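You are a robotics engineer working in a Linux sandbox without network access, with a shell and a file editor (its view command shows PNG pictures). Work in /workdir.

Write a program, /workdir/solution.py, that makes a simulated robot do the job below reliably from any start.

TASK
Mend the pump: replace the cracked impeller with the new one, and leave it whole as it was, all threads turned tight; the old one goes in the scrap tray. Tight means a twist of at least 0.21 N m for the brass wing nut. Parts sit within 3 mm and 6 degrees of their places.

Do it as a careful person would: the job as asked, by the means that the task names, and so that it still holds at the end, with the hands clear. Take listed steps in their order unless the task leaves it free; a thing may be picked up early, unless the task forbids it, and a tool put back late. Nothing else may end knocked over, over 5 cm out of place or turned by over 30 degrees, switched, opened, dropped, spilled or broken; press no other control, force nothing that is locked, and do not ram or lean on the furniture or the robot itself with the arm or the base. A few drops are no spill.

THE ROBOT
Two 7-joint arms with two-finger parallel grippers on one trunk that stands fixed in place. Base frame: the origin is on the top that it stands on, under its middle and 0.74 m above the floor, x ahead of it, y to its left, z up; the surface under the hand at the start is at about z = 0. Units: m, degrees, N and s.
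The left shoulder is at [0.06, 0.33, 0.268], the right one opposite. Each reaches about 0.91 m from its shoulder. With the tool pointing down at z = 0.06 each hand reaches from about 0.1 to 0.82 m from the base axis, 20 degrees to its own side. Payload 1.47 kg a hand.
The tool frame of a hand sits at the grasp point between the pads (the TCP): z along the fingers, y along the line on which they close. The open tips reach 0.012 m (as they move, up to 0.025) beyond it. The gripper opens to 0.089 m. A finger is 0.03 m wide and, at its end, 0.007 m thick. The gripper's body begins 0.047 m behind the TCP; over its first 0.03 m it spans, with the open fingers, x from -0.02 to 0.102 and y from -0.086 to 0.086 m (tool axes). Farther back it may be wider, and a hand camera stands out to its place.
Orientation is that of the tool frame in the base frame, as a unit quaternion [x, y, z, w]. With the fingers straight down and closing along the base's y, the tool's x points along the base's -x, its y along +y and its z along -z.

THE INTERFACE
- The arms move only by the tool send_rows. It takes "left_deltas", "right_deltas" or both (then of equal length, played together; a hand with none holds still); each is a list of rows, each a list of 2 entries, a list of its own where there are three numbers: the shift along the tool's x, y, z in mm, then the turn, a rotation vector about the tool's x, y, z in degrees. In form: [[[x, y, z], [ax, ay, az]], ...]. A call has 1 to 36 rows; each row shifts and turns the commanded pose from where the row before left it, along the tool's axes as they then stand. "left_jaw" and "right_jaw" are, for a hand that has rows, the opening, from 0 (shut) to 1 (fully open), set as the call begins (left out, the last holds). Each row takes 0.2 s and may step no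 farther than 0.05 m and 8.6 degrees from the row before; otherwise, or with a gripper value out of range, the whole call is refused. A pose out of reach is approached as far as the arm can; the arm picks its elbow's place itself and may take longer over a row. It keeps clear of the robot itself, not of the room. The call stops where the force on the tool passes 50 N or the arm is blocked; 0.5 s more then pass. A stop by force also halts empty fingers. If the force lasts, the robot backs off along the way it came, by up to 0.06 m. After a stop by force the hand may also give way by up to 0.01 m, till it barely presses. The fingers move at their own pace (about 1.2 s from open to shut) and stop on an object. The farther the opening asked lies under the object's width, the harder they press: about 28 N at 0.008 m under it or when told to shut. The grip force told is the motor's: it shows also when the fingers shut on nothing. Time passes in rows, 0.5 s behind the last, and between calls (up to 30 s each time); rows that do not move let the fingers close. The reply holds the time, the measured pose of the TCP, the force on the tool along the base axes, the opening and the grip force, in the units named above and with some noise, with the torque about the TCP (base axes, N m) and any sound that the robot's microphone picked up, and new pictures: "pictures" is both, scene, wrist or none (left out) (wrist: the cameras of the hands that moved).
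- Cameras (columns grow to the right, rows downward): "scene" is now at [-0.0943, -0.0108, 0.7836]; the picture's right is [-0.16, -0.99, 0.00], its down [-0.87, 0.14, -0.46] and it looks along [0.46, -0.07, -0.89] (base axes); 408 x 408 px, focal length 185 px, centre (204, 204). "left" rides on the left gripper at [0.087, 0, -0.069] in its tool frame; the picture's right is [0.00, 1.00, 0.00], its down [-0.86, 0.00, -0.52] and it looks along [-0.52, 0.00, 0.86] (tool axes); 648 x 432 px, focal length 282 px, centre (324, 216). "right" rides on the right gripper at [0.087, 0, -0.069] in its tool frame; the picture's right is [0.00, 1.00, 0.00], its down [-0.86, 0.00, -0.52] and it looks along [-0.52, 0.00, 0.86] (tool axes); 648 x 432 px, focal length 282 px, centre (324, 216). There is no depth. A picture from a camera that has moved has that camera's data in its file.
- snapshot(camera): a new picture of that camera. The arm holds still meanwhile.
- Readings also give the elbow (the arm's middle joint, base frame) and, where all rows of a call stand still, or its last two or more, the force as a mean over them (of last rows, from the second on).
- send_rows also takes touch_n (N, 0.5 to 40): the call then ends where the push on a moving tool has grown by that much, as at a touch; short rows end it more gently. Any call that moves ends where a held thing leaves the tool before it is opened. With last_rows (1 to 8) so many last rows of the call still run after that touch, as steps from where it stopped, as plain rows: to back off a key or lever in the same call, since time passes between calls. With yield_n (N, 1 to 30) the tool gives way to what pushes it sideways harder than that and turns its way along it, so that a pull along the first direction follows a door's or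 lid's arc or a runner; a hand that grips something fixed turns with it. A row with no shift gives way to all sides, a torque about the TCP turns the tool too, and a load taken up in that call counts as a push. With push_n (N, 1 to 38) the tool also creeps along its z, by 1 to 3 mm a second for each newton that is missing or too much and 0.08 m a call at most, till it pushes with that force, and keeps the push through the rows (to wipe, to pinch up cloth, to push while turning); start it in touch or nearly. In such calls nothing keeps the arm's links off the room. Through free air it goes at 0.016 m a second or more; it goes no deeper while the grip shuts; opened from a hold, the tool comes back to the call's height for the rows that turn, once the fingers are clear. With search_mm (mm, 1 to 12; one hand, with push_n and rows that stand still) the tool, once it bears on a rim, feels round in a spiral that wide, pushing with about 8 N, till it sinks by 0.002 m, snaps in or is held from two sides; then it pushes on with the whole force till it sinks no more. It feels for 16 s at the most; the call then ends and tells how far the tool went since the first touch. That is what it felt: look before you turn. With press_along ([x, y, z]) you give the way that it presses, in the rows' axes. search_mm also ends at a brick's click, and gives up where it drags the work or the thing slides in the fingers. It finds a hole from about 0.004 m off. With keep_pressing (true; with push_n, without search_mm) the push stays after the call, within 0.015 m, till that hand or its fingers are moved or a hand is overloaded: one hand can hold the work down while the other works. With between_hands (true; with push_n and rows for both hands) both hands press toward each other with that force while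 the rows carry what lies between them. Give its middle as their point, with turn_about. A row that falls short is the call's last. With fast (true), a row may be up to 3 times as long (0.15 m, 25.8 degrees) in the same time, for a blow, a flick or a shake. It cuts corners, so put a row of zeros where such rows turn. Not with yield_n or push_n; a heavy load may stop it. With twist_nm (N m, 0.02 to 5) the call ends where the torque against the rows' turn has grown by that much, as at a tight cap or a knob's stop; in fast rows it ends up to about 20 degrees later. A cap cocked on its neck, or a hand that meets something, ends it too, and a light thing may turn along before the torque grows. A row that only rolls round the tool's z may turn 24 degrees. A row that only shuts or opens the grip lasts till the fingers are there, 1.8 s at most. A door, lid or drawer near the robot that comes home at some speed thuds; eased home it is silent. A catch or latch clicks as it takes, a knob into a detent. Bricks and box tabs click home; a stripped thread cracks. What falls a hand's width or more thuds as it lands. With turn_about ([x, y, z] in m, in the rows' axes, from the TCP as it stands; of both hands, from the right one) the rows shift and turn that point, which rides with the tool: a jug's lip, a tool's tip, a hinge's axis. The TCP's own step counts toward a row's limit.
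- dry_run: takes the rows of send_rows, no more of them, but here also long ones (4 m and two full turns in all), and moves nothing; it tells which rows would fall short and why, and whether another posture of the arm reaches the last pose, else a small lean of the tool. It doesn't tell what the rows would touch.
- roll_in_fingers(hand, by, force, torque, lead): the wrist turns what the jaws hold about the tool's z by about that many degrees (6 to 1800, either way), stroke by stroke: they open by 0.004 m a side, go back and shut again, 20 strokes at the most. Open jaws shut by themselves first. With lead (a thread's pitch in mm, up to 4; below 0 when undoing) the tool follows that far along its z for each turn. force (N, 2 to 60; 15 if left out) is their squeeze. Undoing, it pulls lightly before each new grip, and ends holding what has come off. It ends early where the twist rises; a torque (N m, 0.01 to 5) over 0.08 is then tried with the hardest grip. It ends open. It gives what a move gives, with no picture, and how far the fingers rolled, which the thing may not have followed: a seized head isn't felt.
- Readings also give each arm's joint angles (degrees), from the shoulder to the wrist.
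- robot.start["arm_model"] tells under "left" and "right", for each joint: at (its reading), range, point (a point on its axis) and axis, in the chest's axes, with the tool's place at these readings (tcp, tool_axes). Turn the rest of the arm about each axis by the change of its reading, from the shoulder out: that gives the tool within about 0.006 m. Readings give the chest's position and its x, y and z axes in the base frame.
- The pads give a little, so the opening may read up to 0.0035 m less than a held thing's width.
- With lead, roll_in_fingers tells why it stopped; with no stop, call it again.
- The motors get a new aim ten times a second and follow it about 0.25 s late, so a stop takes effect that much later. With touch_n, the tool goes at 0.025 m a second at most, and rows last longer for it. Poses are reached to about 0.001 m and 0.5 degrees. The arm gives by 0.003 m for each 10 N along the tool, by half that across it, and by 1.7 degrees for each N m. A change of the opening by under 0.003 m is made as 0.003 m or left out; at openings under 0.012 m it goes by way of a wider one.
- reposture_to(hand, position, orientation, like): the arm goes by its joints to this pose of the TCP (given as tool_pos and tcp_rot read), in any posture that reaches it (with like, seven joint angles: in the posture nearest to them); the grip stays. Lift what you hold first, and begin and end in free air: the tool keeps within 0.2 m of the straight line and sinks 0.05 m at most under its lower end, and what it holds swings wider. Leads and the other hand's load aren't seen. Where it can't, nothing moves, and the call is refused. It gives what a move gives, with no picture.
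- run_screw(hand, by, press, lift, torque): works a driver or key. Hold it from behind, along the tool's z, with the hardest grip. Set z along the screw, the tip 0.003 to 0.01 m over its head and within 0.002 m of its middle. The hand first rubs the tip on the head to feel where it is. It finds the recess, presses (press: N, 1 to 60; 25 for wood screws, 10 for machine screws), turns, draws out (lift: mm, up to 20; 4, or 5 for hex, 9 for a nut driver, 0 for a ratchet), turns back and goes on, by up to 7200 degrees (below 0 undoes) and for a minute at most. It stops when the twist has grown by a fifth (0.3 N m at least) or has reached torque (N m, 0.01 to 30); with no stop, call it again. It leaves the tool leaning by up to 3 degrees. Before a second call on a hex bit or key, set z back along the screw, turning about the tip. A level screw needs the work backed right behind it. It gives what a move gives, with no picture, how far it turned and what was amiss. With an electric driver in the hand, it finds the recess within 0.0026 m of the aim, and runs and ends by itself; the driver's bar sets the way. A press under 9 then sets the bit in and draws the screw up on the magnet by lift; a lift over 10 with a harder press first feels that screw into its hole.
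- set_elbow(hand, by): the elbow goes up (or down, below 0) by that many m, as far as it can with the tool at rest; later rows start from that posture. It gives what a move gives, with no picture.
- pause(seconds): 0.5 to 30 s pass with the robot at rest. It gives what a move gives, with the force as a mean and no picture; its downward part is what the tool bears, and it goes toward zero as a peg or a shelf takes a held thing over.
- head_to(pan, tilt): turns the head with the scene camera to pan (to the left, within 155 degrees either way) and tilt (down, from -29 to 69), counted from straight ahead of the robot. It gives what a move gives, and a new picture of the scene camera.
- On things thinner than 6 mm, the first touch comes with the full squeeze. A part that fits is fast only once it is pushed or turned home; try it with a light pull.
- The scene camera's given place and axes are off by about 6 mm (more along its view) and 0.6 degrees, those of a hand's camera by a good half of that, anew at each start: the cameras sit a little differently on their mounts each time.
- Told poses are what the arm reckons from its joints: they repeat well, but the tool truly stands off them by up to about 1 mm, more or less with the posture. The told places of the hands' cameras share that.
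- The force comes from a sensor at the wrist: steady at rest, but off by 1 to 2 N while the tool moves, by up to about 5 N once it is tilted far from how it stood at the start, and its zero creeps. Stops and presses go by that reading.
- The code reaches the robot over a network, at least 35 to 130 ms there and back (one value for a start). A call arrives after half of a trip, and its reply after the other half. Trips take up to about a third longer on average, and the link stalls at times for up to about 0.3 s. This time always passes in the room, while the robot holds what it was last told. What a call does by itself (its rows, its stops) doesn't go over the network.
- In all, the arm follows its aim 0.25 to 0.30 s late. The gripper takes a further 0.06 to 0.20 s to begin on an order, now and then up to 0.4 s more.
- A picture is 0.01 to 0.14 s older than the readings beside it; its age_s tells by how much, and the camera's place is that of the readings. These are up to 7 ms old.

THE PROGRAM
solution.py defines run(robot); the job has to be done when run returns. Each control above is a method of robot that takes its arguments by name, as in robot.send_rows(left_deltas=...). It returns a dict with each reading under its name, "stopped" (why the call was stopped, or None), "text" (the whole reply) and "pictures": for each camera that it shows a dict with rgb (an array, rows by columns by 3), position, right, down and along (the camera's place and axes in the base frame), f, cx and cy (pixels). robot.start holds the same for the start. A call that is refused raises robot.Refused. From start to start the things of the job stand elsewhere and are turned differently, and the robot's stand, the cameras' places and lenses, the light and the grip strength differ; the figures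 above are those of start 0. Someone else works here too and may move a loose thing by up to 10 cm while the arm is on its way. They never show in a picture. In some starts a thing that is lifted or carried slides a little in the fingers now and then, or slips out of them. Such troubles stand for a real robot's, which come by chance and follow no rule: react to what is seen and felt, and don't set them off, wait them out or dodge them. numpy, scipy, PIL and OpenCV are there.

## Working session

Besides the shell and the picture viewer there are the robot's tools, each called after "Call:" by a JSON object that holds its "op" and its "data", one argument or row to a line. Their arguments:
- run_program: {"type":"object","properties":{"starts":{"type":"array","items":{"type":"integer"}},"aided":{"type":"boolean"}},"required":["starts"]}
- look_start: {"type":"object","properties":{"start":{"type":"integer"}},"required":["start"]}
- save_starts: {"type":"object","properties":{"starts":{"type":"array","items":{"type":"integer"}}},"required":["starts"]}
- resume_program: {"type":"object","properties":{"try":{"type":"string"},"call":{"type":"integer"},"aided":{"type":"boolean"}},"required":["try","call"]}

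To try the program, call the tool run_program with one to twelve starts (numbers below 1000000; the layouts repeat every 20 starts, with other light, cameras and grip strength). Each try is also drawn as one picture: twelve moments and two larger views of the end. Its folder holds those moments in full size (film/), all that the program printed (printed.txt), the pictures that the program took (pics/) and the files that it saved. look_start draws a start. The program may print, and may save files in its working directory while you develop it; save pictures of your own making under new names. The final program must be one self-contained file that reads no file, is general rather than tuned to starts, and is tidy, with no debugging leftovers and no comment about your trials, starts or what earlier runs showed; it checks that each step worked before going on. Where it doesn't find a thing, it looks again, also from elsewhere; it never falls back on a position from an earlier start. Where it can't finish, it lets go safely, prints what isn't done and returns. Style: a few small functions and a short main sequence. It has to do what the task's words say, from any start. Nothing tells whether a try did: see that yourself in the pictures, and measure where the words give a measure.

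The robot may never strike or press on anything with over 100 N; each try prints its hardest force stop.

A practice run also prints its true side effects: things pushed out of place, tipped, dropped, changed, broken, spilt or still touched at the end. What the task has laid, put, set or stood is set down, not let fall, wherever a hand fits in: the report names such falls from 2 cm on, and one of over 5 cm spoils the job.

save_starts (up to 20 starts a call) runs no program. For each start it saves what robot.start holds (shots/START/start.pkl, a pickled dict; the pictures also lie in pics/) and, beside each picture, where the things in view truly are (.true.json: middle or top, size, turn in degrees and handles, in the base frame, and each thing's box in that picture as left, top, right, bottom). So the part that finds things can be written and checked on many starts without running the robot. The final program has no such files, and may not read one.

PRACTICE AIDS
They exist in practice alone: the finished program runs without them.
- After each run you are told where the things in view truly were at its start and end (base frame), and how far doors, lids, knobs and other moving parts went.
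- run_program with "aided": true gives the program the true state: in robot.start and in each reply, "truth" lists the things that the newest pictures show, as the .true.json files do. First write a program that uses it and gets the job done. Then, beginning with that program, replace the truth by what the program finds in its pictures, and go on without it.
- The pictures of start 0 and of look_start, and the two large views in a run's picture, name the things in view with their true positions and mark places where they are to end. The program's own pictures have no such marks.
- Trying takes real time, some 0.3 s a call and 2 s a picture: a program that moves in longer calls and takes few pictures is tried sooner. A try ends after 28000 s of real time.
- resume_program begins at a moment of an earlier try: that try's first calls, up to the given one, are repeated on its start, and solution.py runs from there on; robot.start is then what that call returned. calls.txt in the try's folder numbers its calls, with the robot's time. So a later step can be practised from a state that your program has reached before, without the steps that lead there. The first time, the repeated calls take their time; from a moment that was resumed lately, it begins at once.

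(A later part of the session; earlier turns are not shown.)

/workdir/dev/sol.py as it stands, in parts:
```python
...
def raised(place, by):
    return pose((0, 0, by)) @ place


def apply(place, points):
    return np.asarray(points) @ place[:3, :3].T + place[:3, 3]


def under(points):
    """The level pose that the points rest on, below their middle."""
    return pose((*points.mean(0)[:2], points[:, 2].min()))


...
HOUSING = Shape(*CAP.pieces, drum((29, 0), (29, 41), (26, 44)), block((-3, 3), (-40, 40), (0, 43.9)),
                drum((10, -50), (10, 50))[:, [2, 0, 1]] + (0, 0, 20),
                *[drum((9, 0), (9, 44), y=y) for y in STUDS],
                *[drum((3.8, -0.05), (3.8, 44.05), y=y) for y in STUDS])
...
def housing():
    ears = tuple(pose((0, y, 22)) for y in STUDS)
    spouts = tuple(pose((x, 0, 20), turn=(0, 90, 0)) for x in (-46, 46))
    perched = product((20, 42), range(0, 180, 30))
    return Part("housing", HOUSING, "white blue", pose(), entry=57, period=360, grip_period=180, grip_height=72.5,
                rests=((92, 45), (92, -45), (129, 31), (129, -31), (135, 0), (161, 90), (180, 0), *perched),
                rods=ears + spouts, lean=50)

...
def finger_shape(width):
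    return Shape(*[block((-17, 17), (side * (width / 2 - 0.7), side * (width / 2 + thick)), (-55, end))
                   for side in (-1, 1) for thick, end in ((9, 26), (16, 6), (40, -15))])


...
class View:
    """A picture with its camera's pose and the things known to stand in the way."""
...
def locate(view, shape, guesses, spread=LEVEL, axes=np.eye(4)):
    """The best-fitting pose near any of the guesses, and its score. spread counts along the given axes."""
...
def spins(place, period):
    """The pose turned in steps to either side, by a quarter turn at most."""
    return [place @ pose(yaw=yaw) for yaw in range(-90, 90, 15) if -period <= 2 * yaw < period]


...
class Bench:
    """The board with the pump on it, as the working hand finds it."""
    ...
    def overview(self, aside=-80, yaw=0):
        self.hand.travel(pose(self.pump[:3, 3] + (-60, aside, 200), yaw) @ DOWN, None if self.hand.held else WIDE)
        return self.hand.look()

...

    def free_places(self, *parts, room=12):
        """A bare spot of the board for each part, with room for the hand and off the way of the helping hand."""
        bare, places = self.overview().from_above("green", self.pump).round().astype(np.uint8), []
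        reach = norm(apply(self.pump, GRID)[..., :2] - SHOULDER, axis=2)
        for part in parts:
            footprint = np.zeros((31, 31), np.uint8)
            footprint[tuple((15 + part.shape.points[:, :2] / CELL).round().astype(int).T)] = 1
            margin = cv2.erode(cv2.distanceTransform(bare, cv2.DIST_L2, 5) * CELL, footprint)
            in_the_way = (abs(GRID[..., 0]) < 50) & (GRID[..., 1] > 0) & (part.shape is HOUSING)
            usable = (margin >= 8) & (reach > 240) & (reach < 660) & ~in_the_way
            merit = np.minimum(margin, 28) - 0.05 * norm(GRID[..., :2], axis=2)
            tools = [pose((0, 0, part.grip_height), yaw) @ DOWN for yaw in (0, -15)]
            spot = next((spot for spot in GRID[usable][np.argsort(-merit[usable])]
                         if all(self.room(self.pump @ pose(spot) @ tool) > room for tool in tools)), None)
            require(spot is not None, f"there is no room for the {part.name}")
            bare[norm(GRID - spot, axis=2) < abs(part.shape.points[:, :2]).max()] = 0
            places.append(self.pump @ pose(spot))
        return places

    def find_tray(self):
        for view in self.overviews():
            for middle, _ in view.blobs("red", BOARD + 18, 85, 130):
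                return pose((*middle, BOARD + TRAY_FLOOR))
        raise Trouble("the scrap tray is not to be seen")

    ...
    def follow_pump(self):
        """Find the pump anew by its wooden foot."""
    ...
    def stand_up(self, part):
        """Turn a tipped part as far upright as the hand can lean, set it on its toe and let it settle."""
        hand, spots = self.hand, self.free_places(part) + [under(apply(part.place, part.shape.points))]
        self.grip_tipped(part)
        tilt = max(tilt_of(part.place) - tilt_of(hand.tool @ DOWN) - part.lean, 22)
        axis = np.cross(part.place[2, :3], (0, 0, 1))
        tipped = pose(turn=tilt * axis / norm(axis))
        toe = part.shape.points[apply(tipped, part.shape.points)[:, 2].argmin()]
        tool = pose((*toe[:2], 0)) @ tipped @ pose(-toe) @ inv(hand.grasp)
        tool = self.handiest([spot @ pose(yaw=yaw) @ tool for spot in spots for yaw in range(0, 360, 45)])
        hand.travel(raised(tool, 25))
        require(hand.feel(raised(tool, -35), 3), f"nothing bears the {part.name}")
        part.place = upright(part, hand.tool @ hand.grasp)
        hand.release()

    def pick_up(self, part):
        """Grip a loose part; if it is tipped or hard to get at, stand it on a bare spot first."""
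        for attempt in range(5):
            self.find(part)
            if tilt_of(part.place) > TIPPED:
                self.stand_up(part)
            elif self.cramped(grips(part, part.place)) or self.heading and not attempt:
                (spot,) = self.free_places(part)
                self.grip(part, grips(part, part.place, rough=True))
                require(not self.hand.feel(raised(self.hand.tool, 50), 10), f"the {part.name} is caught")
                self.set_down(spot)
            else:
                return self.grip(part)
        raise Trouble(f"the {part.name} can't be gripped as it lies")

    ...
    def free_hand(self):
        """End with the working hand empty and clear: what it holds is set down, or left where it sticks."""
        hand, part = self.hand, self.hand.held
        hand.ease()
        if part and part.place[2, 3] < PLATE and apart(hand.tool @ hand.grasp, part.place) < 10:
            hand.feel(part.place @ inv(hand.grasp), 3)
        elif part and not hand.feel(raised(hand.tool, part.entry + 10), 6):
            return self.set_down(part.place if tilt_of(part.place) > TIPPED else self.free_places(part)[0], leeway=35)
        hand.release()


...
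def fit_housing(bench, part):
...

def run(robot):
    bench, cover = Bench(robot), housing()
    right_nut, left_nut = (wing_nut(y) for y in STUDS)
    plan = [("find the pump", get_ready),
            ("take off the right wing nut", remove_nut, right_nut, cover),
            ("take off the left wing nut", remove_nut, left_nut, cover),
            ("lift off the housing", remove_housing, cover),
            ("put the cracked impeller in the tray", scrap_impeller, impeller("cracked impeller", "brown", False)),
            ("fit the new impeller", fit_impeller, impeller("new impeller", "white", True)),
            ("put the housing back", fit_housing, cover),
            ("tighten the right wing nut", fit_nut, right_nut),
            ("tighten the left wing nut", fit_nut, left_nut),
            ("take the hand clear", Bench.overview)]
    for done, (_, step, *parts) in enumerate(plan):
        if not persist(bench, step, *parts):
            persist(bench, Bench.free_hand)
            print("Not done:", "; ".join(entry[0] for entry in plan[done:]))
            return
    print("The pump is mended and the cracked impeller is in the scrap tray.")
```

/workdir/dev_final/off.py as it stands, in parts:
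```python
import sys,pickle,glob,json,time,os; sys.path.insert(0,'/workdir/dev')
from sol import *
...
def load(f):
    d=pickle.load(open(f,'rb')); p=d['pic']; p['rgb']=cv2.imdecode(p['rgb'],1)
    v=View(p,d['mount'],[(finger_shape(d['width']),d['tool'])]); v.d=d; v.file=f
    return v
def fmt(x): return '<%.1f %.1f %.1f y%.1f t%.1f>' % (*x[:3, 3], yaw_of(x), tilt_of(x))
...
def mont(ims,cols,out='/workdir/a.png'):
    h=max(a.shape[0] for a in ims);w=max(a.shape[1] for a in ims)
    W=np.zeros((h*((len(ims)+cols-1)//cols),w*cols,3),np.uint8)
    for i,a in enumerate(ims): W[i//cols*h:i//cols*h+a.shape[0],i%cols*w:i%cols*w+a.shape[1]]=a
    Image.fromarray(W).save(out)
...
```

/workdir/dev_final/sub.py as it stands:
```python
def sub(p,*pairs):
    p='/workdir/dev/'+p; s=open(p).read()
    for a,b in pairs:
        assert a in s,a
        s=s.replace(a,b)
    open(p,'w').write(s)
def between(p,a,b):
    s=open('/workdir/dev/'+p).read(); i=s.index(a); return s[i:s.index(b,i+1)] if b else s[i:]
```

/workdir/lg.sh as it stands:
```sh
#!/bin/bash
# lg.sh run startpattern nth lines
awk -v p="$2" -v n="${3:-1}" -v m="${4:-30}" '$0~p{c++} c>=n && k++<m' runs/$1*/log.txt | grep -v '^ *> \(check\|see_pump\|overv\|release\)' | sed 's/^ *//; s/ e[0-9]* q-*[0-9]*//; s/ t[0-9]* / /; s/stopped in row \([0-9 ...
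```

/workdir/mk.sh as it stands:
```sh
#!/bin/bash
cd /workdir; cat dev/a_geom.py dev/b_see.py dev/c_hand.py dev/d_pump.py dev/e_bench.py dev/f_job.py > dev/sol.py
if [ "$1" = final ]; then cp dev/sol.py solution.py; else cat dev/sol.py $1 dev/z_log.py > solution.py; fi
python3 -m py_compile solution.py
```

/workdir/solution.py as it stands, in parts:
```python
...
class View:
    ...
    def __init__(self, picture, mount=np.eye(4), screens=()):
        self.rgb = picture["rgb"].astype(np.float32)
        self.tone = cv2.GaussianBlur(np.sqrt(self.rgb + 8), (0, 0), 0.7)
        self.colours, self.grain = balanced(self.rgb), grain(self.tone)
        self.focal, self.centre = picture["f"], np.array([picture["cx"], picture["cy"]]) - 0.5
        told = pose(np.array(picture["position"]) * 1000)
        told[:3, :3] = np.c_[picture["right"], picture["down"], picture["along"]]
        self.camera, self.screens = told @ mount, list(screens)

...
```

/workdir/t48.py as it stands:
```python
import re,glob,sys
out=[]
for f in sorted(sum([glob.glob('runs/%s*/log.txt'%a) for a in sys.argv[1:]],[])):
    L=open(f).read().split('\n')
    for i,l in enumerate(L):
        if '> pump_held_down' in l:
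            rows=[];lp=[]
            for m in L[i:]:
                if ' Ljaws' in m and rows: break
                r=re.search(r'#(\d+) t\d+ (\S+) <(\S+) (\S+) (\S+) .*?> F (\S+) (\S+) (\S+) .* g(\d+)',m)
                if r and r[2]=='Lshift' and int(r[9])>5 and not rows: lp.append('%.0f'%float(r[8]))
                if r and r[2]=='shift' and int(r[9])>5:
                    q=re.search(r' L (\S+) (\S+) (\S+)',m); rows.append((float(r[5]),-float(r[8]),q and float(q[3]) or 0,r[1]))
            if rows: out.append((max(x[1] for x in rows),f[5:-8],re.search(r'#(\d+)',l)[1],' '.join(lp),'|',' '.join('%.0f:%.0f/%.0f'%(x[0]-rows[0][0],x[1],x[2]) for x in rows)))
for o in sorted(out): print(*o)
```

Call:
{"op": "resume_program", "data": {
  "try": "044_start87",
  "call": 273,
  "aided": true
}}

```text
start 87: the program ran to its end; ended at 532 s after 47 calls; force stops 0; side effects: none; picture: runs/055_start87/film.png
truly, at the start (base frame, m): new impeller middle [0.252, -0.267, 0.023], turned -102.0 degrees; pump housing middle [0.295, -0.02, 0.106], turned -90.0 degrees; brass wing nut middle [0.295, 0.027, 0.129], turned -90.0 degrees; brass wing nut middle [0.295, -0.067, 0.129], turned -90.0 degrees; scrap tray top [0.367, -0.173, 0.013], turned 160.0 degrees; drain pump leaflet middle [0.573, -0.004, 0.133], turned -91.0 degrees; pump motor middle [0.295, -0.02, 0.071], turned -90.0 degrees; green work board middle [0.315, -0.02, 0.005], turned -90.0 degrees; scrap tray middle [0.367, -0.173, 0.02], turned 160.0 degrees
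truly, at the end (base frame, m): new impeller middle [0.252, -0.268, 0.023], turned -102.0 degrees; pump housing middle [0.347, 0.181, 0.04], turned -89.0 degrees; brass wing nut middle [0.248, -0.153, 0.02], turned -15.0 degrees; brass wing nut middle [0.207, -0.113, 0.02], turned -15.0 degrees; cracked impeller middle [0.362, -0.178, 0.027], turned -89.0 degrees; scrap tray top [0.367, -0.174, 0.013], turned 160.0 degrees; pump motor middle [0.295, -0.022, 0.071], turned -90.0 degrees; green work board middle [0.315, -0.021, 0.005], turned -90.0 degrees; scrap tray middle [0.367, -0.174, 0.02], turned 160.0 degrees; yellow t-shirt middle [0.274, 0.514, 0.032], its own corners (two of the hem, then the upper outer ends) [[0.185, 0.506, 0.002], [0.259, 0.519, 0.001], [0.318, 0.416, 0.001], [0.215, 0.59, 0.001]], the middle of its top edge [0.361, 0.491, 0.002], 22% lying open; drain pump leaflet middle [0.573, -0.004, 0.133], turned -91.0 degrees
True
```

```bash
cd /workdir && python3 t48.py 054 055; grep -h heard runs/05[345]*/log.txt | cut -c1-140; ./lg.sh 054 '> pump_held' 1 34
```

```text
21.1 055_start87 2 5 10 12 | 0:7/12 0:12/12 0:16/12 0:20/12 2:21/11 6:19/11 9:19/11 27:-0/10
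21.7 054_start81 2 9 11 11 13 | 0:6/13 0:13/13 0:16/13 1:20/13 2:22/13 4:22/13 16:20/13 23:-5/12 23:-3/12 25:-0/12 27:0/12
> pump_held_down #2 .
#3 Lmove <344.0 225.6 233.7 y-90.2 t49.9> F 0.1 0.1 0.2 Mz -0.01 w30.0 g0
#4 Lmove <345.4 185.4 142.9 y-90.0 t50.1> F 0.4 0.2 0.2 Mz -0.05 w30.0 g0
#5 Lfeel <345.2 139.1 106.0 y-90.0 t50.1> F 0.3 0.3 0.3 Mz -0.02 w30.0 g0
#6 Lshift <345.3 139.3 105.2 y-90.0 t50.1> F 0.2 0.3 0.3 Mz -0.01 w30.0 g0
#7 Lshift <345.2 139.3 105.1 y-90.0 t50.1> F 0.2 0.3 0.3 Mz -0.01 w30.0 g0
#8 Ljaws <344.9 139.7 105.3 y-89.9 t50.1> F 1.2 0.4 0.8 Mz 0.03 w5.6 g28
#9 Lshift <345.0 139.8 105.2 y-90.1 t50.3> F -2.5 1.2 9.2 Mz -0.05 w5.6 g28
#10 Lshift <345.0 139.8 105.2 y-90.0 t50.5> F -1.7 0.4 10.9 Mz -0.04 w5.6 g28
#11 Lshift <345.0 139.8 105.2 y-90.0 t50.5> F -1.5 0.4 10.8 Mz -0.05 w5.6 g27
#12 Lshift <344.8 139.9 105.3 y-90.2 t50.5> F -2.6 0.7 13.4 Mz -0.05 w5.6 g28
> grip #12 . cracked impeller
dry every row is in reach
#14 move <344.4 80.8 165.1 y0.3 t0.0> F 0.4 -0.5 0.0 Mz -0.01 w29.1 g0 L -2.4 0.7 13.4
#15 feel <345.7 79.7 144.8 y-0.1 t0.2> F 0.5 -0.3 0.2 Mz -0.01 w29.1 g0 L -2.2 0.9 13.4
#16 feel <344.2 79.9 120.0 y-0.1 t0.0> F 0.4 0.0 0.1 Mz 0.0 w29.1 g0 L -2.1 0.7 13.1
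#17 shift <344.2 79.9 119.9 y-0.1 t0.0> F 0.6 -0.3 0.2 Mz 0.0 w29.1 g0 L -2.3 0.6 13.2
#18 shift <345.4 80.6 119.9 y-0.1 t0.1> F 0.5 -0.1 0.4 Mz -0.01 w29.1 g0 L -2.2 0.6 13.2
#19 shift <344.9 80.2 119.9 y-0.1 t0.0> F 0.4 -0.1 0.1 Mz 0.0 w29.1 g0 L -2.1 0.7 13.1
#20 jaws <344.8 80.0 119.8 y-0.1 t0.2> F -0.1 -1.3 0.3 Mz -0.01 w14.9 g28 L -2.0 0.7 13.0
#21 shift <344.8 80.0 119.8 y-0.1 t0.1> F 1.6 1.4 -5.8 Mz -0.01 w14.9 g28 L -1.8 0.4 12.8
#22 shift <344.8 79.9 119.8 y-0.1 t0.0> F 3.4 4.2 -12.9 Mz 0.0 w14.9 g28 L -2.2 0.6 13.3
#23 shift <344.8 79.9 119.8 y-0.2 t0.1> F 3.5 4.0 -15.8 Mz -0.01 w14.9 g28 L -2.0 0.5 13.3
#24 shift <344.5 79.2 120.7 y-0.2 t0.3> F 4.5 4.9 -20.5 Mz 0.0 w14.9 g28 L -2.1 0.1 13.1
#25 shift <344.6 79.1 122.2 y-0.2 t0.5> F 3.1 3.3 -21.7 Mz -0.01 w14.9 g28 L -2.1 -0.1 13.1
#26 shift <344.5 79.1 123.7 y-0.2 t0.6> F 2.8 3.6 -21.6 Mz -0.01 w14.9 g28 L -2.1 -0.4 12.9
#27 shift <345.0 80.7 135.4 y0.0 t0.4> F -0.1 -1.5 -19.6 Mz -0.01 w14.9 g28 L -2.1 0.9 12.7
#28 shift <347.4 83.5 143.1 y-0.1 t0.3> F 1.2 -0.9 4.6 Mz -0.01 w15.2 g28 L -1.5 -1.0 11.5
#29 shift <347.3 83.0 143.1 y-0.1 t0.2> F 0.9 0.9 2.7 Mz 0.0 w15.2 g28 L -1.7 -0.6 12.4
#30 shift <346.7 82.3 144.7 y-0.1 t0.2> F 0.5 -0.2 0.3 Mz -0.01 w15.2 g28 L -1.7 -0.7 12.3
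#31 shift <346.7 82.2 146.8 y-0.1 t0.2> F 0.7 -0.2 -0.1 Mz -0.01 w15.2 g28 L -1.7 -0.6 12.4
#32 Lshift <345.3 139.2 104.8 y-90.0 t50.3> F 2.9 -3.1 0.1 Mz 0.02 w5.6 g28
#33 Ljaws <345.2 139.2 104.8 y-90.0 t50.3> F 0.2 0.1 0.2 Mz -0.02 w30.0 g0
#34 Lmove <343.8 186.4 143.5 y-90.0 t49.8> F 0.3 0.0 0.3 Mz -0.04 w30.0 g0
```

```bash
cd /workdir && ./mk.sh final && rm -rf dev_final && cp -r dev dev_final && awk 'length>120' solution.py; grep -n "open(\|truth\|pickle\|_QUIET\|DROP" solution.py; wc -l solution.py; md5sum solution.py
```

```text
1095 solution.py
e238041d5a352f60ba70b1f1d8a22325  solution.py
```

Call:
{"op": "run_program", "data": {
  "starts": [110,111,112,113,114,115,116,117,118,119]
}}

```text
start 110: the program ran to its end; ended at 1030 s after 654 calls; force stops 0; side effects: none; picture: runs/056_start110/film.png
truly, at the start (base frame, m): new impeller middle [0.281, -0.054, 0.023], turned -61.0 degrees; pump housing middle [0.345, 0.13, 0.106], turned -90.0 degrees; brass wing nut middle [0.345, 0.177, 0.129], turned -90.0 degrees; brass wing nut middle [0.345, 0.083, 0.129], turned -90.0 degrees; scrap tray top [0.42, -0.095, 0.013], turned -90.0 degrees; scrap tray middle [0.42, -0.095, 0.02], turned -90.0 degrees; pump motor middle [0.345, 0.13, 0.071], turned -90.0 degrees; green work board middle [0.365, 0.13, 0.005], turned -90.0 degrees; drain pump leaflet middle [0.615, 0.13, 0.133], turned -90.0 degrees
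truly, at the end (base frame, m): new impeller middle [0.347, 0.131, 0.092], turned -89.0 degrees; pump housing middle [0.348, 0.131, 0.106], turned -91.0 degrees; brass wing nut middle [0.348, 0.178, 0.129], turned -28.0 degrees; brass wing nut middle [0.347, 0.084, 0.129], turned -28.0 degrees; cracked impeller middle [0.417, -0.094, 0.027], turned -82.0 degrees; scrap tray top [0.421, -0.095, 0.013], turned -90.0 degrees; pump motor middle [0.347, 0.131, 0.071], turned -91.0 degrees; green work board middle [0.366, 0.13, 0.005], turned -90.0 degrees; scrap tray middle [0.421, -0.095, 0.02], turned -90.0 degrees; drain pump leaflet middle [0.615, 0.13, 0.133], turned -90.0 degrees; yellow t-shirt middle [0.324, 0.664, 0.032], its own corners (two of the hem, then the upper outer ends) [[0.235, 0.656, 0.002], [0.309, 0.669, 0.001], [0.368, 0.566, 0.001], [0.265, 0.74, 0.001]], the middle of its top edge [0.411, 0.641, 0.002], 22% lying open
Setback: the housing has shifted in the fingers
The pump is mended and the cracked impeller is in the scrap tray.

start 111: the program ran to its end; ended at 1195 s after 688 calls; force stops 0; side effects: none; picture: runs/056_start111/film.png
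truly, at the start (base frame, m): new impeller middle [0.253, -0.155, 0.023], turned -1.0 degrees; pump housing middle [0.345, 0.13, 0.106], turned -90.0 degrees; brass wing nut middle [0.345, 0.177, 0.129], turned -90.0 degrees; brass wing nut middle [0.345, 0.083, 0.129], turned -90.0 degrees; scrap tray top [0.42, -0.095, 0.013], turned -90.0 degrees; pump motor middle [0.345, 0.13, 0.071], turned -90.0 degrees; scrap tray middle [0.42, -0.095, 0.02], turned -90.0 degrees; green work board middle [0.365, 0.13, 0.005], turned -90.0 degrees; drain pump leaflet middle [0.621, 0.125, 0.133], turned -88.0 degrees
truly, at the end (base frame, m): new impeller middle [0.344, 0.13, 0.092], turned 1.0 degrees; pump housing middle [0.344, 0.13, 0.106], turned -90.0 degrees; brass wing nut middle [0.345, 0.177, 0.129], turned -24.0 degrees; brass wing nut middle [0.344, 0.083, 0.129], turned -30.0 degrees; cracked impeller middle [0.417, -0.095, 0.027], turned -86.0 degrees; scrap tray top [0.42, -0.095, 0.013], turned -90.0 degrees; pump motor middle [0.344, 0.13, 0.071], turned -90.0 degrees; green work board middle [0.365, 0.13, 0.005], turned -90.0 degrees; scrap tray middle [0.42, -0.095, 0.02], turned -90.0 degrees; yellow t-shirt middle [0.324, 0.664, 0.032], its own corners (two of the hem, then the upper outer ends) [[0.235, 0.656, 0.002], [0.309, 0.669, 0.001], [0.368, 0.566, 0.001], [0.265, 0.74, 0.001]], the middle of its top edge [0.411, 0.641, 0.002], 22% lying open; drain pump leaflet middle [0.621, 0.125, 0.133], turned -88.0 degrees
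Setback: the housing has shifted in the fingers
Setback: the housing has shifted in the fingers
Setback: there is no room for the housing
The pump is mended and the cracked impeller is in the scrap tray.

start 112: the program ran to its end; ended at 971 s after 622 calls; force stops 0; side effects: none; picture: runs/056_start112/film.png
truly, at the start (base frame, m): new impeller middle [0.28, -0.143, 0.023], turned 179.0 degrees; pump housing middle [0.345, 0.13, 0.106], turned -90.0 degrees; brass wing nut middle [0.345, 0.177, 0.129], turned -90.0 degrees; brass wing nut middle [0.345, 0.083, 0.129], turned -90.0 degrees; scrap tray top [0.42, -0.095, 0.013], turned -90.0 degrees; pump motor middle [0.345, 0.13, 0.071], turned -90.0 degrees; drain pump leaflet middle [0.615, 0.13, 0.133], turned -90.0 degrees; green work board middle [0.365, 0.13, 0.005], turned -90.0 degrees; scrap tray middle [0.42, -0.095, 0.02], turned -90.0 degrees
truly, at the end (base frame, m): new impeller middle [0.346, 0.13, 0.092], turned -179.0 degrees; pump housing middle [0.346, 0.131, 0.106], turned -91.0 degrees; brass wing nut middle [0.346, 0.177, 0.129], turned -25.0 degrees; brass wing nut middle [0.345, 0.083, 0.129], turned -26.0 degrees; cracked impeller middle [0.419, -0.094, 0.027], turned -90.0 degrees; scrap tray top [0.42, -0.095, 0.013], turned -90.0 degrees; pump motor middle [0.346, 0.13, 0.071], turned -91.0 degrees; green work board middle [0.365, 0.13, 0.005], turned -90.0 degrees; scrap tray middle [0.42, -0.095, 0.02], turned -90.0 degrees; drain pump leaflet middle [0.615, 0.13, 0.133], turned -90.0 degrees; yellow t-shirt middle [0.324, 0.664, 0.032], its own corners (two of the hem, then the upper outer ends) [[0.235, 0.656, 0.002], [0.309, 0.669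, 0.001], [0.368, 0.566, 0.001], [0.265, 0.74, 0.001]], the middle of its top edge [0.411, 0.641, 0.002], 22% lying open
The pump is mended and the cracked impeller is in the scrap tray.

start 113: the program ran to its end; ended at 964 s after 603 calls; force stops 0; side effects: none; picture: runs/056_start113/film.png
truly, at the start (base frame, m): new impeller middle [0.32, -0.146, 0.023], turned -12.0 degrees; pump housing middle [0.345, 0.13, 0.106], turned -90.0 degrees; brass wing nut middle [0.345, 0.177, 0.129], turned -90.0 degrees; brass wing nut middle [0.345, 0.083, 0.129], turned -90.0 degrees; scrap tray top [0.404, -0.046, 0.013], turned 91.0 degrees; scrap tray middle [0.404, -0.046, 0.02], turned 91.0 degrees; pump motor middle [0.345, 0.13, 0.071], turned -90.0 degrees; green work board middle [0.365, 0.13, 0.005], turned -90.0 degrees; drain pump leaflet middle [0.615, 0.13, 0.133], turned -90.0 degrees
truly, at the end (base frame, m): pump housing middle [0.345, 0.129, 0.106], turned -90.0 degrees; brass wing nut middle [0.345, 0.176, 0.129], turned -23.0 degrees; brass wing nut middle [0.345, 0.082, 0.129], turned -27.0 degrees; cracked impeller middle [0.401, -0.045, 0.027], turned -90.0 degrees; scrap tray top [0.404, -0.046, 0.013], turned 91.0 degrees; pump motor middle [0.345, 0.129, 0.071], turned -90.0 degrees; green work board middle [0.365, 0.13, 0.005], turned -90.0 degrees; scrap tray middle [0.404, -0.046, 0.02], turned 91.0 degrees; drain pump leaflet middle [0.615, 0.13, 0.133], turned -90.0 degrees; yellow t-shirt middle [0.324, 0.664, 0.032], its own corners (two of the hem, then the upper outer ends) [[0.235, 0.656, 0.002], [0.309, 0.669, 0.001], [0.368, 0.566, 0.001], [0.265, 0.74, 0.001]], the middle of its top edge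 [0.411, 0.641, 0.002], 22% lying open
The pump is mended and the cracked impeller is in the scrap tray.

start 114: the program ran to its end; ended at 1023 s after 650 calls; force stops 0; side effects: none; picture: runs/056_start114/film.png
truly, at the start (base frame, m): new impeller middle [0.27, -0.177, 0.023], turned -156.0 degrees; pump housing middle [0.345, 0.08, 0.106], turned -90.0 degrees; brass wing nut middle [0.345, 0.127, 0.129], turned -90.0 degrees; brass wing nut middle [0.345, 0.033, 0.129], turned -90.0 degrees; scrap tray top [0.4, -0.087, 0.013], turned 28.0 degrees; scrap tray middle [0.4, -0.087, 0.02], turned 28.0 degrees; pump motor middle [0.345, 0.08, 0.071], turned -90.0 degrees; green work board middle [0.365, 0.08, 0.005], turned -90.0 degrees; drain pump leaflet middle [0.615, 0.08, 0.133], turned -90.0 degrees
truly, at the end (base frame, m): new impeller middle [0.346, 0.079, 0.092], turned -180.0 degrees; pump housing middle [0.346, 0.079, 0.106], turned -90.0 degrees; brass wing nut middle [0.347, 0.126, 0.129], turned -22.0 degrees; brass wing nut middle [0.346, 0.032, 0.129], turned -28.0 degrees; cracked impeller middle [0.399, -0.088, 0.027], turned -90.0 degrees; scrap tray top [0.401, -0.087, 0.013], turned 28.0 degrees; pump motor middle [0.346, 0.079, 0.071], turned -90.0 degrees; green work board middle [0.366, 0.08, 0.005], turned -90.0 degrees; scrap tray middle [0.401, -0.087, 0.02], turned 28.0 degrees; yellow t-shirt middle [0.324, 0.614, 0.032], its own corners (two of the hem, then the upper outer ends) [[0.235, 0.606, 0.002], [0.309, 0.619, 0.001], [0.368, 0.516, 0.001], [0.265, 0.69, 0.001]], the middle of its top edge [0.411, 0.591, 0.002], 22% lying open; drain pump leaflet middle [0.615, 0.08, 0.133],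 turned -90.0 degrees
Setback: the fingers missed the new impeller
The pump is mended and the cracked impeller is in the scrap tray.

start 115: the program ran to its end; ended at 979 s after 603 calls; force stops 0; side effects: none; picture: runs/056_start115/film.png
truly, at the start (base frame, m): new impeller middle [0.308, -0.037, 0.023], turned -29.0 degrees; pump housing middle [0.345, 0.13, 0.106], turned -90.0 degrees; brass wing nut middle [0.345, 0.177, 0.129], turned -90.0 degrees; brass wing nut middle [0.345, 0.083, 0.129], turned -90.0 degrees; scrap tray top [0.42, -0.095, 0.013], turned -90.0 degrees; pump motor middle [0.345, 0.13, 0.071], turned -90.0 degrees; green work board middle [0.365, 0.13, 0.005], turned -90.0 degrees; scrap tray middle [0.42, -0.095, 0.02], turned -90.0 degrees; drain pump leaflet middle [0.628, 0.104, 0.133], turned -90.0 degrees
truly, at the end (base frame, m): new impeller middle [0.345, 0.13, 0.092], turned -89.0 degrees; pump housing middle [0.345, 0.131, 0.106], turned -90.0 degrees; brass wing nut middle [0.346, 0.177, 0.129], turned -28.0 degrees; brass wing nut middle [0.345, 0.083, 0.129], turned -25.0 degrees; cracked impeller middle [0.418, -0.092, 0.027], turned -89.0 degrees; scrap tray top [0.42, -0.095, 0.013], turned -90.0 degrees; pump motor middle [0.345, 0.13, 0.071], turned -91.0 degrees; green work board middle [0.365, 0.13, 0.005], turned -90.0 degrees; scrap tray middle [0.42, -0.095, 0.02], turned -90.0 degrees; yellow t-shirt middle [0.324, 0.664, 0.032], its own corners (two of the hem, then the upper outer ends) [[0.235, 0.656, 0.002], [0.309, 0.669, 0.001], [0.368, 0.566, 0.001], [0.265, 0.74, 0.001]], the middle of its top edge [0.411, 0.641, 0.002], 22% lying open; drain pump leaflet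 middle [0.628, 0.104, 0.133], turned -90.0 degrees
The pump is mended and the cracked impeller is in the scrap tray.

start 116: the program ran to its end; ended at 982 s after 632 calls; force stops 0; side effects: none; picture: runs/056_start116/film.png
truly, at the start (base frame, m): new impeller middle [0.32, -0.297, 0.023], turned -136.0 degrees; pump housing middle [0.345, -0.02, 0.106], turned -90.0 degrees; brass wing nut middle [0.345, 0.027, 0.129], turned -90.0 degrees; brass wing nut middle [0.345, -0.067, 0.129], turned -90.0 degrees; scrap tray top [0.42, -0.245, 0.013], turned -90.0 degrees; pump motor middle [0.345, -0.02, 0.071], turned -90.0 degrees; green work board middle [0.365, -0.02, 0.005], turned -90.0 degrees; drain pump leaflet middle [0.615, -0.02, 0.133], turned -90.0 degrees; scrap tray middle [0.42, -0.245, 0.02], turned -90.0 degrees
truly, at the end (base frame, m): new impeller middle [0.344, -0.022, 0.092], turned -180.0 degrees; pump housing middle [0.344, -0.021, 0.106], turned -90.0 degrees; brass wing nut middle [0.345, 0.025, 0.129], turned -24.0 degrees; brass wing nut middle [0.344, -0.069, 0.129], turned -30.0 degrees; cracked impeller middle [0.416, -0.246, 0.027], turned -89.0 degrees; scrap tray top [0.42, -0.245, 0.013], turned -90.0 degrees; pump motor middle [0.344, -0.022, 0.071], turned -90.0 degrees; green work board middle [0.365, -0.02, 0.005], turned -90.0 degrees; scrap tray middle [0.42, -0.245, 0.02], turned -90.0 degrees; yellow t-shirt middle [0.324, 0.514, 0.032], its own corners (two of the hem, then the upper outer ends) [[0.235, 0.506, 0.002], [0.309, 0.519, 0.001], [0.368, 0.416, 0.001], [0.265, 0.59, 0.001]], the middle of its top edge [0.411, 0.491, 0.002], 22% lying open; drain pump leaflet middle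 [0.615, -0.02, 0.133], turned -90.0 degrees
Setback: the fingers missed the wing nut
The pump is mended and the cracked impeller is in the scrap tray.

start 117: the program ran to its end; ended at 1067 s after 669 calls; force stops 0; side effects: none; picture: runs/056_start117/film.png
truly, at the start (base frame, m): new impeller middle [0.216, -0.262, 0.023], turned -108.0 degrees; pump housing middle [0.295, -0.02, 0.106], turned -90.0 degrees; brass wing nut middle [0.295, 0.027, 0.129], turned -90.0 degrees; brass wing nut middle [0.295, -0.067, 0.129], turned -90.0 degrees; scrap tray top [0.332, -0.204, 0.013], turned -86.0 degrees; scrap tray middle [0.332, -0.204, 0.02], turned -86.0 degrees; pump motor middle [0.295, -0.02, 0.071], turned -90.0 degrees; green work board middle [0.315, -0.02, 0.005], turned -90.0 degrees; drain pump leaflet middle [0.571, -0.017, 0.133], turned -89.0 degrees
truly, at the end (base frame, m): new impeller middle [0.297, -0.02, 0.092], turned -180.0 degrees; pump housing middle [0.297, -0.02, 0.106], turned -89.0 degrees; brass wing nut middle [0.297, 0.027, 0.129], turned -28.0 degrees; brass wing nut middle [0.297, -0.067, 0.129], turned -24.0 degrees; cracked impeller middle [0.331, -0.203, 0.027], turned -90.0 degrees; scrap tray top [0.333, -0.204, 0.013], turned -86.0 degrees; pump motor middle [0.297, -0.02, 0.071], turned -90.0 degrees; green work board middle [0.316, -0.02, 0.005], turned -90.0 degrees; scrap tray middle [0.333, -0.204, 0.02], turned -86.0 degrees; yellow t-shirt middle [0.274, 0.514, 0.032], its own corners (two of the hem, then the upper outer ends) [[0.185, 0.506, 0.002], [0.259, 0.519, 0.001], [0.318, 0.416, 0.001], [0.215, 0.59, 0.001]], the middle of its top edge [0.361, 0.491, 0.002],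 22% lying open; drain pump leaflet middle [0.571, -0.017, 0.133], turned -89.0 degrees
Setback: the housing slipped out of the fingers
The pump is mended and the cracked impeller is in the scrap tray.

start 118: the program ran to its end; ended at 1033 s after 634 calls; force stops 0; side effects: none; picture: runs/056_start118/film.png
truly, at the start (base frame, m): new impeller middle [0.23, -0.244, 0.023], turned -152.0 degrees; pump housing middle [0.295, -0.02, 0.106], turned -90.0 degrees; scrap tray top [0.346, -0.211, 0.013], turned -165.0 degrees; drain pump leaflet middle [0.57, -0.043, 0.133], turned -91.0 degrees; scrap tray middle [0.346, -0.211, 0.02], turned -165.0 degrees; pump motor middle [0.295, -0.02, 0.071], turned -90.0 degrees; green work board middle [0.315, -0.02, 0.005], turned -90.0 degrees
truly, at the end (base frame, m): pump housing middle [0.295, -0.02, 0.106], turned -90.0 degrees; brass wing nut middle [0.296, 0.026, 0.129], turned -41.0 degrees; brass wing nut middle [0.294, -0.068, 0.129], turned -26.0 degrees; cracked impeller middle [0.345, -0.21, 0.027], turned -90.0 degrees; scrap tray top [0.346, -0.211, 0.013], turned -165.0 degrees; pump motor middle [0.295, -0.021, 0.071], turned -91.0 degrees; green work board middle [0.315, -0.02, 0.005], turned -90.0 degrees; scrap tray middle [0.346, -0.211, 0.02], turned -165.0 degrees; yellow t-shirt middle [0.274, 0.514, 0.032], its own corners (two of the hem, then the upper outer ends) [[0.185, 0.506, 0.002], [0.259, 0.519, 0.001], [0.318, 0.416, 0.001], [0.215, 0.59, 0.001]], the middle of its top edge [0.361, 0.491, 0.002], 22% lying open; drain pump leaflet middle [0.57, -0.043, 0.133], turned -91.0 degrees
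The pump is mended and the cracked impeller is in the scrap tray.

start 119: the program ran to its end; ended at 1010 s after 641 calls; force stops 0; side effects: none; picture: runs/056_start119/film.png
truly, at the start (base frame, m): new impeller middle [0.173, -0.213, 0.023], turned -21.0 degrees; pump housing middle [0.295, -0.02, 0.106], turned -90.0 degrees; scrap tray top [0.275, -0.261, 0.013], turned 2.0 degrees; drain pump leaflet middle [0.565, -0.02, 0.133], turned -90.0 degrees; scrap tray middle [0.275, -0.261, 0.02], turned 2.0 degrees; pump motor middle [0.295, -0.02, 0.071], turned -90.0 degrees; green work board middle [0.315, -0.02, 0.005], turned -90.0 degrees
truly, at the end (base frame, m): pump housing middle [0.298, -0.021, 0.106], turned -91.0 degrees; brass wing nut middle [0.298, 0.026, 0.129], turned -25.0 degrees; brass wing nut middle [0.297, -0.068, 0.129], turned -25.0 degrees; cracked impeller middle [0.274, -0.26, 0.027], turned -89.0 degrees; scrap tray top [0.276, -0.261, 0.013], turned 2.0 degrees; pump motor middle [0.297, -0.021, 0.071], turned -91.0 degrees; green work board middle [0.316, -0.02, 0.005], turned -90.0 degrees; scrap tray middle [0.276, -0.261, 0.02], turned 2.0 degrees; yellow t-shirt middle [0.274, 0.514, 0.032], its own corners (two of the hem, then the upper outer ends) [[0.185, 0.506, 0.002], [0.259, 0.519, 0.001], [0.318, 0.416, 0.001], [0.215, 0.59, 0.001]], the middle of its top edge [0.361, 0.491, 0.002], 22% lying open; drain pump leaflet middle [0.565, -0.02, 0.133], turned -90.0 degrees
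The pump is mended and the cracked impeller is in the scrap tray.
```

```bash
cd /workdir && cp solution.py final_056.py && python3 - <<'EOF'
import sys; sys.path.insert(0,'/workdir/dev')
from off import *
ims=[]
for s in range(110,120):
    f=sorted(glob.glob('runs/056_start%d/pics/*_right.png'%s))[-1]
    a=np.array(Image.open(f).convert('RGB'))[40:300,110:530].copy(); cv2.putText(a,str(s),(3,15),0,.5,(255,0,255),1); ims.append(a)
for s in (113,118,119):
    c=[]
    for f in sorted(glob.glob('runs/056_start%d/pics/*_right.json'%s)):
        d=json.load(open(f)); p=d.get('position') or d.get('pos')
        px,py={113:(.345,.13)}.get(s,(.295,-.02))
        if abs(p[0]-(px-.087))<.012 and abs(p[1]-py)<.012 and abs(p[2]-.2335)<.007: c.append(f)
    a=np.array(Image.open(c[-1][:-4]+'png').convert('RGB'))[60:320,110:530].copy(); cv2.putText(a,'%d %s'%(s,c[-1][-14:-11]),(3,15),0,.5,(255,0,255),1); ims.append(a)
mont(ims,4)
EOF
./mk.sh
```

```text
(no output)
```

Call:
{"op": "run_program", "data": {
  "starts": [111],
  "aided": true
}}

```text
start 111: the program ran to its end; ended at 1027 s after 613 calls; force stops 0; side effects: none; picture: runs/057_start111/film.png
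truly, at the start (base frame, m): new impeller middle [0.253, -0.155, 0.023], turned -1.0 degrees; pump housing middle [0.345, 0.13, 0.106], turned -90.0 degrees; brass wing nut middle [0.345, 0.177, 0.129], turned -90.0 degrees; brass wing nut middle [0.345, 0.083, 0.129], turned -90.0 degrees; scrap tray top [0.42, -0.095, 0.013], turned -90.0 degrees; pump motor middle [0.345, 0.13, 0.071], turned -90.0 degrees; scrap tray middle [0.42, -0.095, 0.02], turned -90.0 degrees; green work board middle [0.365, 0.13, 0.005], turned -90.0 degrees; drain pump leaflet middle [0.621, 0.125, 0.133], turned -88.0 degrees
truly, at the end (base frame, m): new impeller middle [0.344, 0.128, 0.092], turned 0.0 degrees; pump housing middle [0.344, 0.128, 0.106], turned -90.0 degrees; brass wing nut middle [0.345, 0.175, 0.129], turned -28.0 degrees; brass wing nut middle [0.344, 0.081, 0.129], turned -27.0 degrees; cracked impeller middle [0.418, -0.094, 0.027], turned -89.0 degrees; scrap tray top [0.42, -0.096, 0.013], turned -90.0 degrees; pump motor middle [0.344, 0.128, 0.071], turned -90.0 degrees; green work board middle [0.365, 0.129, 0.005], turned -90.0 degrees; scrap tray middle [0.42, -0.096, 0.02], turned -90.0 degrees; yellow t-shirt middle [0.324, 0.664, 0.032], its own corners (two of the hem, then the upper outer ends) [[0.235, 0.656, 0.002], [0.309, 0.669, 0.001], [0.368, 0.566, 0.001], [0.265, 0.74, 0.001]], the middle of its top edge [0.411, 0.641, 0.002], 22% lying open; drain pump leaflet middle [0.621, 0.125, 0.133], turned -88.0 degrees
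The pump is mended and the cracked impeller is in the scrap tray.
```

View /workdir/a.png

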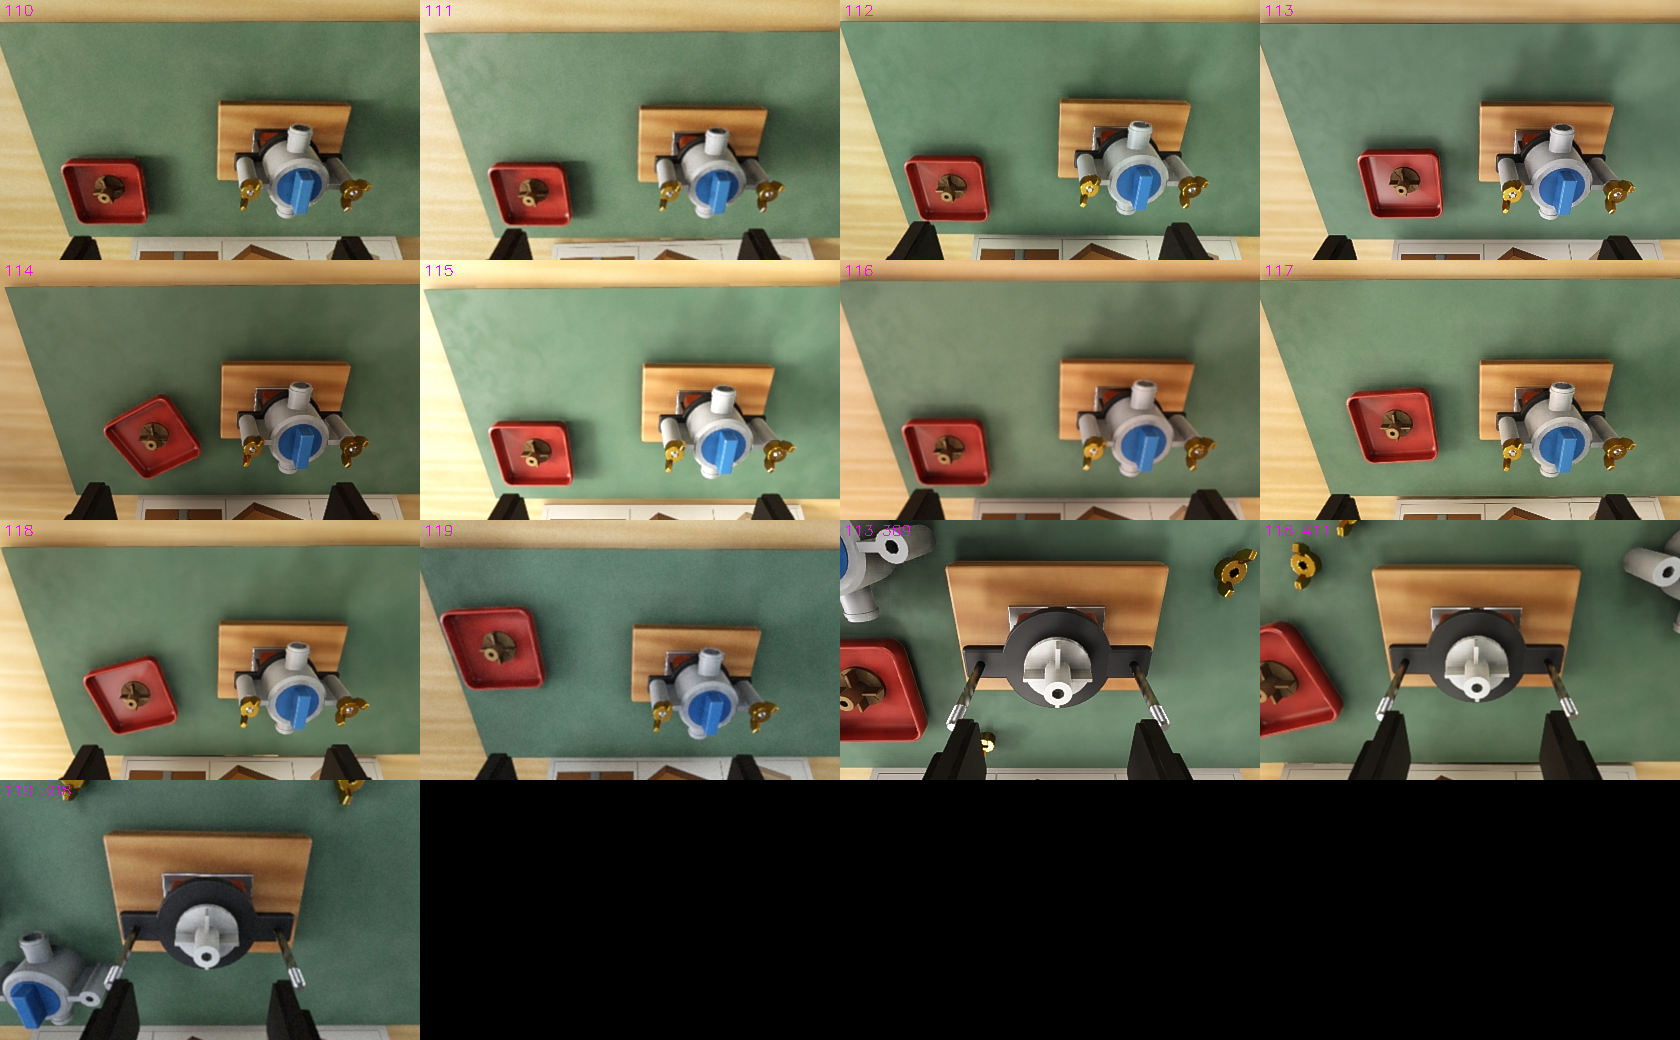

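```bash
cd /workdir && cp final_056.py solution.py && ./lg.sh 057 '> fit_housing' 1 45 | grep 'locate\|see_grasp\|LOOK' | cut -c1-140; cat > t49.py <<'EOF'
import sys; sys.path.insert(0,'/workdir/dev')
from off import *
ims=[]
for f in sorted(glob.glob('runs/056_start111/pics/*_right.json')):
    d=json.load(open(f)); p=np.array(d.get('position') or d.get('pos'))*1000
    if 330<int(f[-14:-11])<520: print(f[-14:-11],p.round(),end='; ')
    if norm(p-(258,130,283.5))<10:
        a=np.array(Image.open(f[:-4]+'png').convert('RGB'))[40:360,160:490].copy(); cv2.putText(a,f[-14:-11],(3,15),0,.5,(255,0,255),1); ims.append(a)
mont(ims,4,'/workdir/b.png'); print(len(ims))
EOF
python3 t49.py
```

```text
LOOK v0361 
= locate ['HOUSING'] 12 <296.6 -30.6 9.0 y0.2 t0.0> -> (<296.9 -30.6 9.0 y0.2 t0.0>, 0.65)
= locate ['HOUSING'] 12 <294.2 -30.7 13.0 y0.2 t0.0> -> (<295.2 -30.6 13.0 y0.2 t0.0>, 0.47)
= locate ['HOUSING'] 8 <301.0 -28.0 9.0 y4.4 t5.7> -> (<296.2 -30.6 9.9 y0.2 t0.3>, 0.69)
= locate ['HOUSING'] 24 <296.6 -30.6 9.1 y0.0 t0.0> -> (<296.2 -30.6 10.0 y0.2 t0.3>, 0.69)
= locate ['HOUSING'] 24 <294.2 -30.7 13.1 y0.0 t0.0> -> (<296.0 -30.6 10.5 y0.2 t0.3>, 0.68)
LOOK v0375 pump housing [346, 129, 173] y-90 t0
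> see_grasp #375 . .
= locate ['HOUSING'] 12 <346.1 128.6 141.9 y-15.4 t0.2> -> (<346.1 128.8 142.8 y-0.7 t0.2>, 0.64)
= locate ['HOUSING'] 3 <346.1 128.6 141.9 y-15.4 t0.2> -> (<346.2 128.8 141.9 y-0.8 t0.4>, 0.63)
= see_grasp True
= locate ['PUMP'] 1 <345.0 129.0 75.0 y-0.2 t0.0> -> (<345.4 129.1 75.0 y-0.2 t0.0>, 0.41)
= locate ['MOTOR'] 1 <345.0 129.0 75.0 y-0.2 t0.0> -> (<345.1 128.9 75.0 y-0.2 t0.0>, 0.64)
336 [200.  46. 343.]; 339 [331. -96. 158.]; 346 [332. -95. 179.]; 349 [198.  48. 342.]; 351 [200.  48. 344.]; 357 [ 166. -155.  179.]; 367 [259. 129. 221.]; 396 [259. 128. 234.]; 403 [212. -31. 178.]; 415 [260. 127. 284.]; 418 [200.  48. 344.]; 421 [207. -64. 187.]; 430 [200.  49. 344.]; 436 [207. -63. 180.]; 446 [260. 128. 283.]; 449 [200.  48. 344.]; 453 [208. -63. 190.]; 462 [200.  48. 344.]; 464 [198.  47. 344.]; 469 [207. -64. 179.]; 474 [199.  48. 343.]; 481 [200.  49. 344.]; 486 [208. -63. 179.]; 501 [258. 128. 282.]; 517 [258. 128. 295.]; 3
```

View /workdir/b.png

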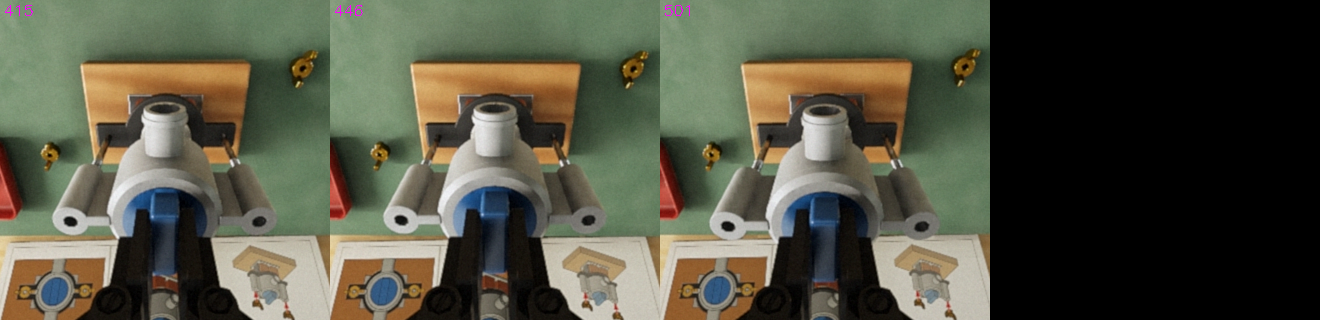

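```bash
cd /workdir && cat > t50.py <<'EOF'
import sys; sys.path.insert(0,'/workdir/dev')
from off import *
r=load('runs/057_start111/v0375.pkl'); mount=r.d['mount']; cam_in_tool=inv(r.d['tool'])@r.camera
for n in (415,446,501):
    f='runs/056_start111/pics/%d_right.'%n; d=json.load(open(f+'json')); d['rgb']=np.array(Image.open(f+'png').convert('RGB'))
    v=View(d,mount); tool=v.camera@inv(cam_in_tool); v.screens=[(finger_shape(11.8),tool)]
    ex=spins(tool@r.d['grasp'],45)
    pl,s=locate(v,HOUSING,[raised(g,-b) for g in ex for b in (0,3,6,9)],(0.03,0.3,3,0.01,0.01,10),tool)
    p2,s2=locate(v,HOUSING,[pl],(2,1,3,5,5,10),tool)
    print(n,'slid %.1f'%(pl-ex[0])[2,3],round(s,2),fmt(ex[1]),fmt(p2),round(s2,2))
EOF
python3 t50.py
```

```text
415 slid -2.0 0.59 <343.4 127.8 141.9 y-0.1 t0.5> <343.8 127.7 138.5 y-0.3 t1.0> 0.65
446 slid -3.2 0.55 <343.5 128.6 141.4 y0.1 t0.0> <344.6 128.6 136.7 y-0.2 t0.0> 0.64
501 slid 1.5 0.59 <343.1 127.3 141.6 y-0.4 t0.0> <343.8 127.1 141.8 y-0.8 t0.2> 0.65
```

```bash
cd /workdir && cat > e6.py <<'EOF'
import sys,pickle; sys.path.insert(0,'/workdir/dev')
from sub import *
sub('e_bench.py',
('''    def find_tray(self):''','''    def spots_for(self, part):
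        """Where the part can be stood: on a bare spot, if there is one, and where it lay last."""
        spots = [under(apply(part.place, part.shape.points))]
        with suppress(Trouble):
            spots = self.free_places(part) + spots
        return spots

    def find_tray(self):'''),
('self.free_places(part) + [under(apply(part.place, part.shape.points))]','self.spots_for(part)'),
('                (spot,) = self.free_places(part)','                spot = self.spots_for(part)[0]'),
('else self.free_places(part)[0], leeway','else self.spots_for(part)[0], leeway'),
('def free_places(self, *parts, room=12):','def free_places(self, *parts):'),
('@ tool) > room for tool','@ tool) > 12 for tool'))
d=pickle.load(open('runs/057_start111/v0375.pkl','rb'))
open('dev/x16.py','w').write('''
def run(robot):
    bench = Bench(robot); bench.pump, bench.hand.mount = np.array(%r), np.array(%r)
    cover = housing(); cover.loose = True; bench.follow_pump(); bench.heading = -90
    fit_housing(bench, cover); print('ok'); bench.overview()
'''%(d['pump'].tolist(),d['mount'].tolist()))
EOF
python3 e6.py && ./mk.sh dev/x16.py && grep -n 'room=' dev/sol.py; ls runs/056_start111/pics/*_right.png | sed 1d | grep -n '462_' | cut -d: -f1 | xargs -I{} sh -c "grep snapshot runs/056_start111/calls.txt | sed -n {}p"
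```

```text
732:    def handiest(self, tools, mind_room=True, lean=0):
412 720.6 s snapshot
```

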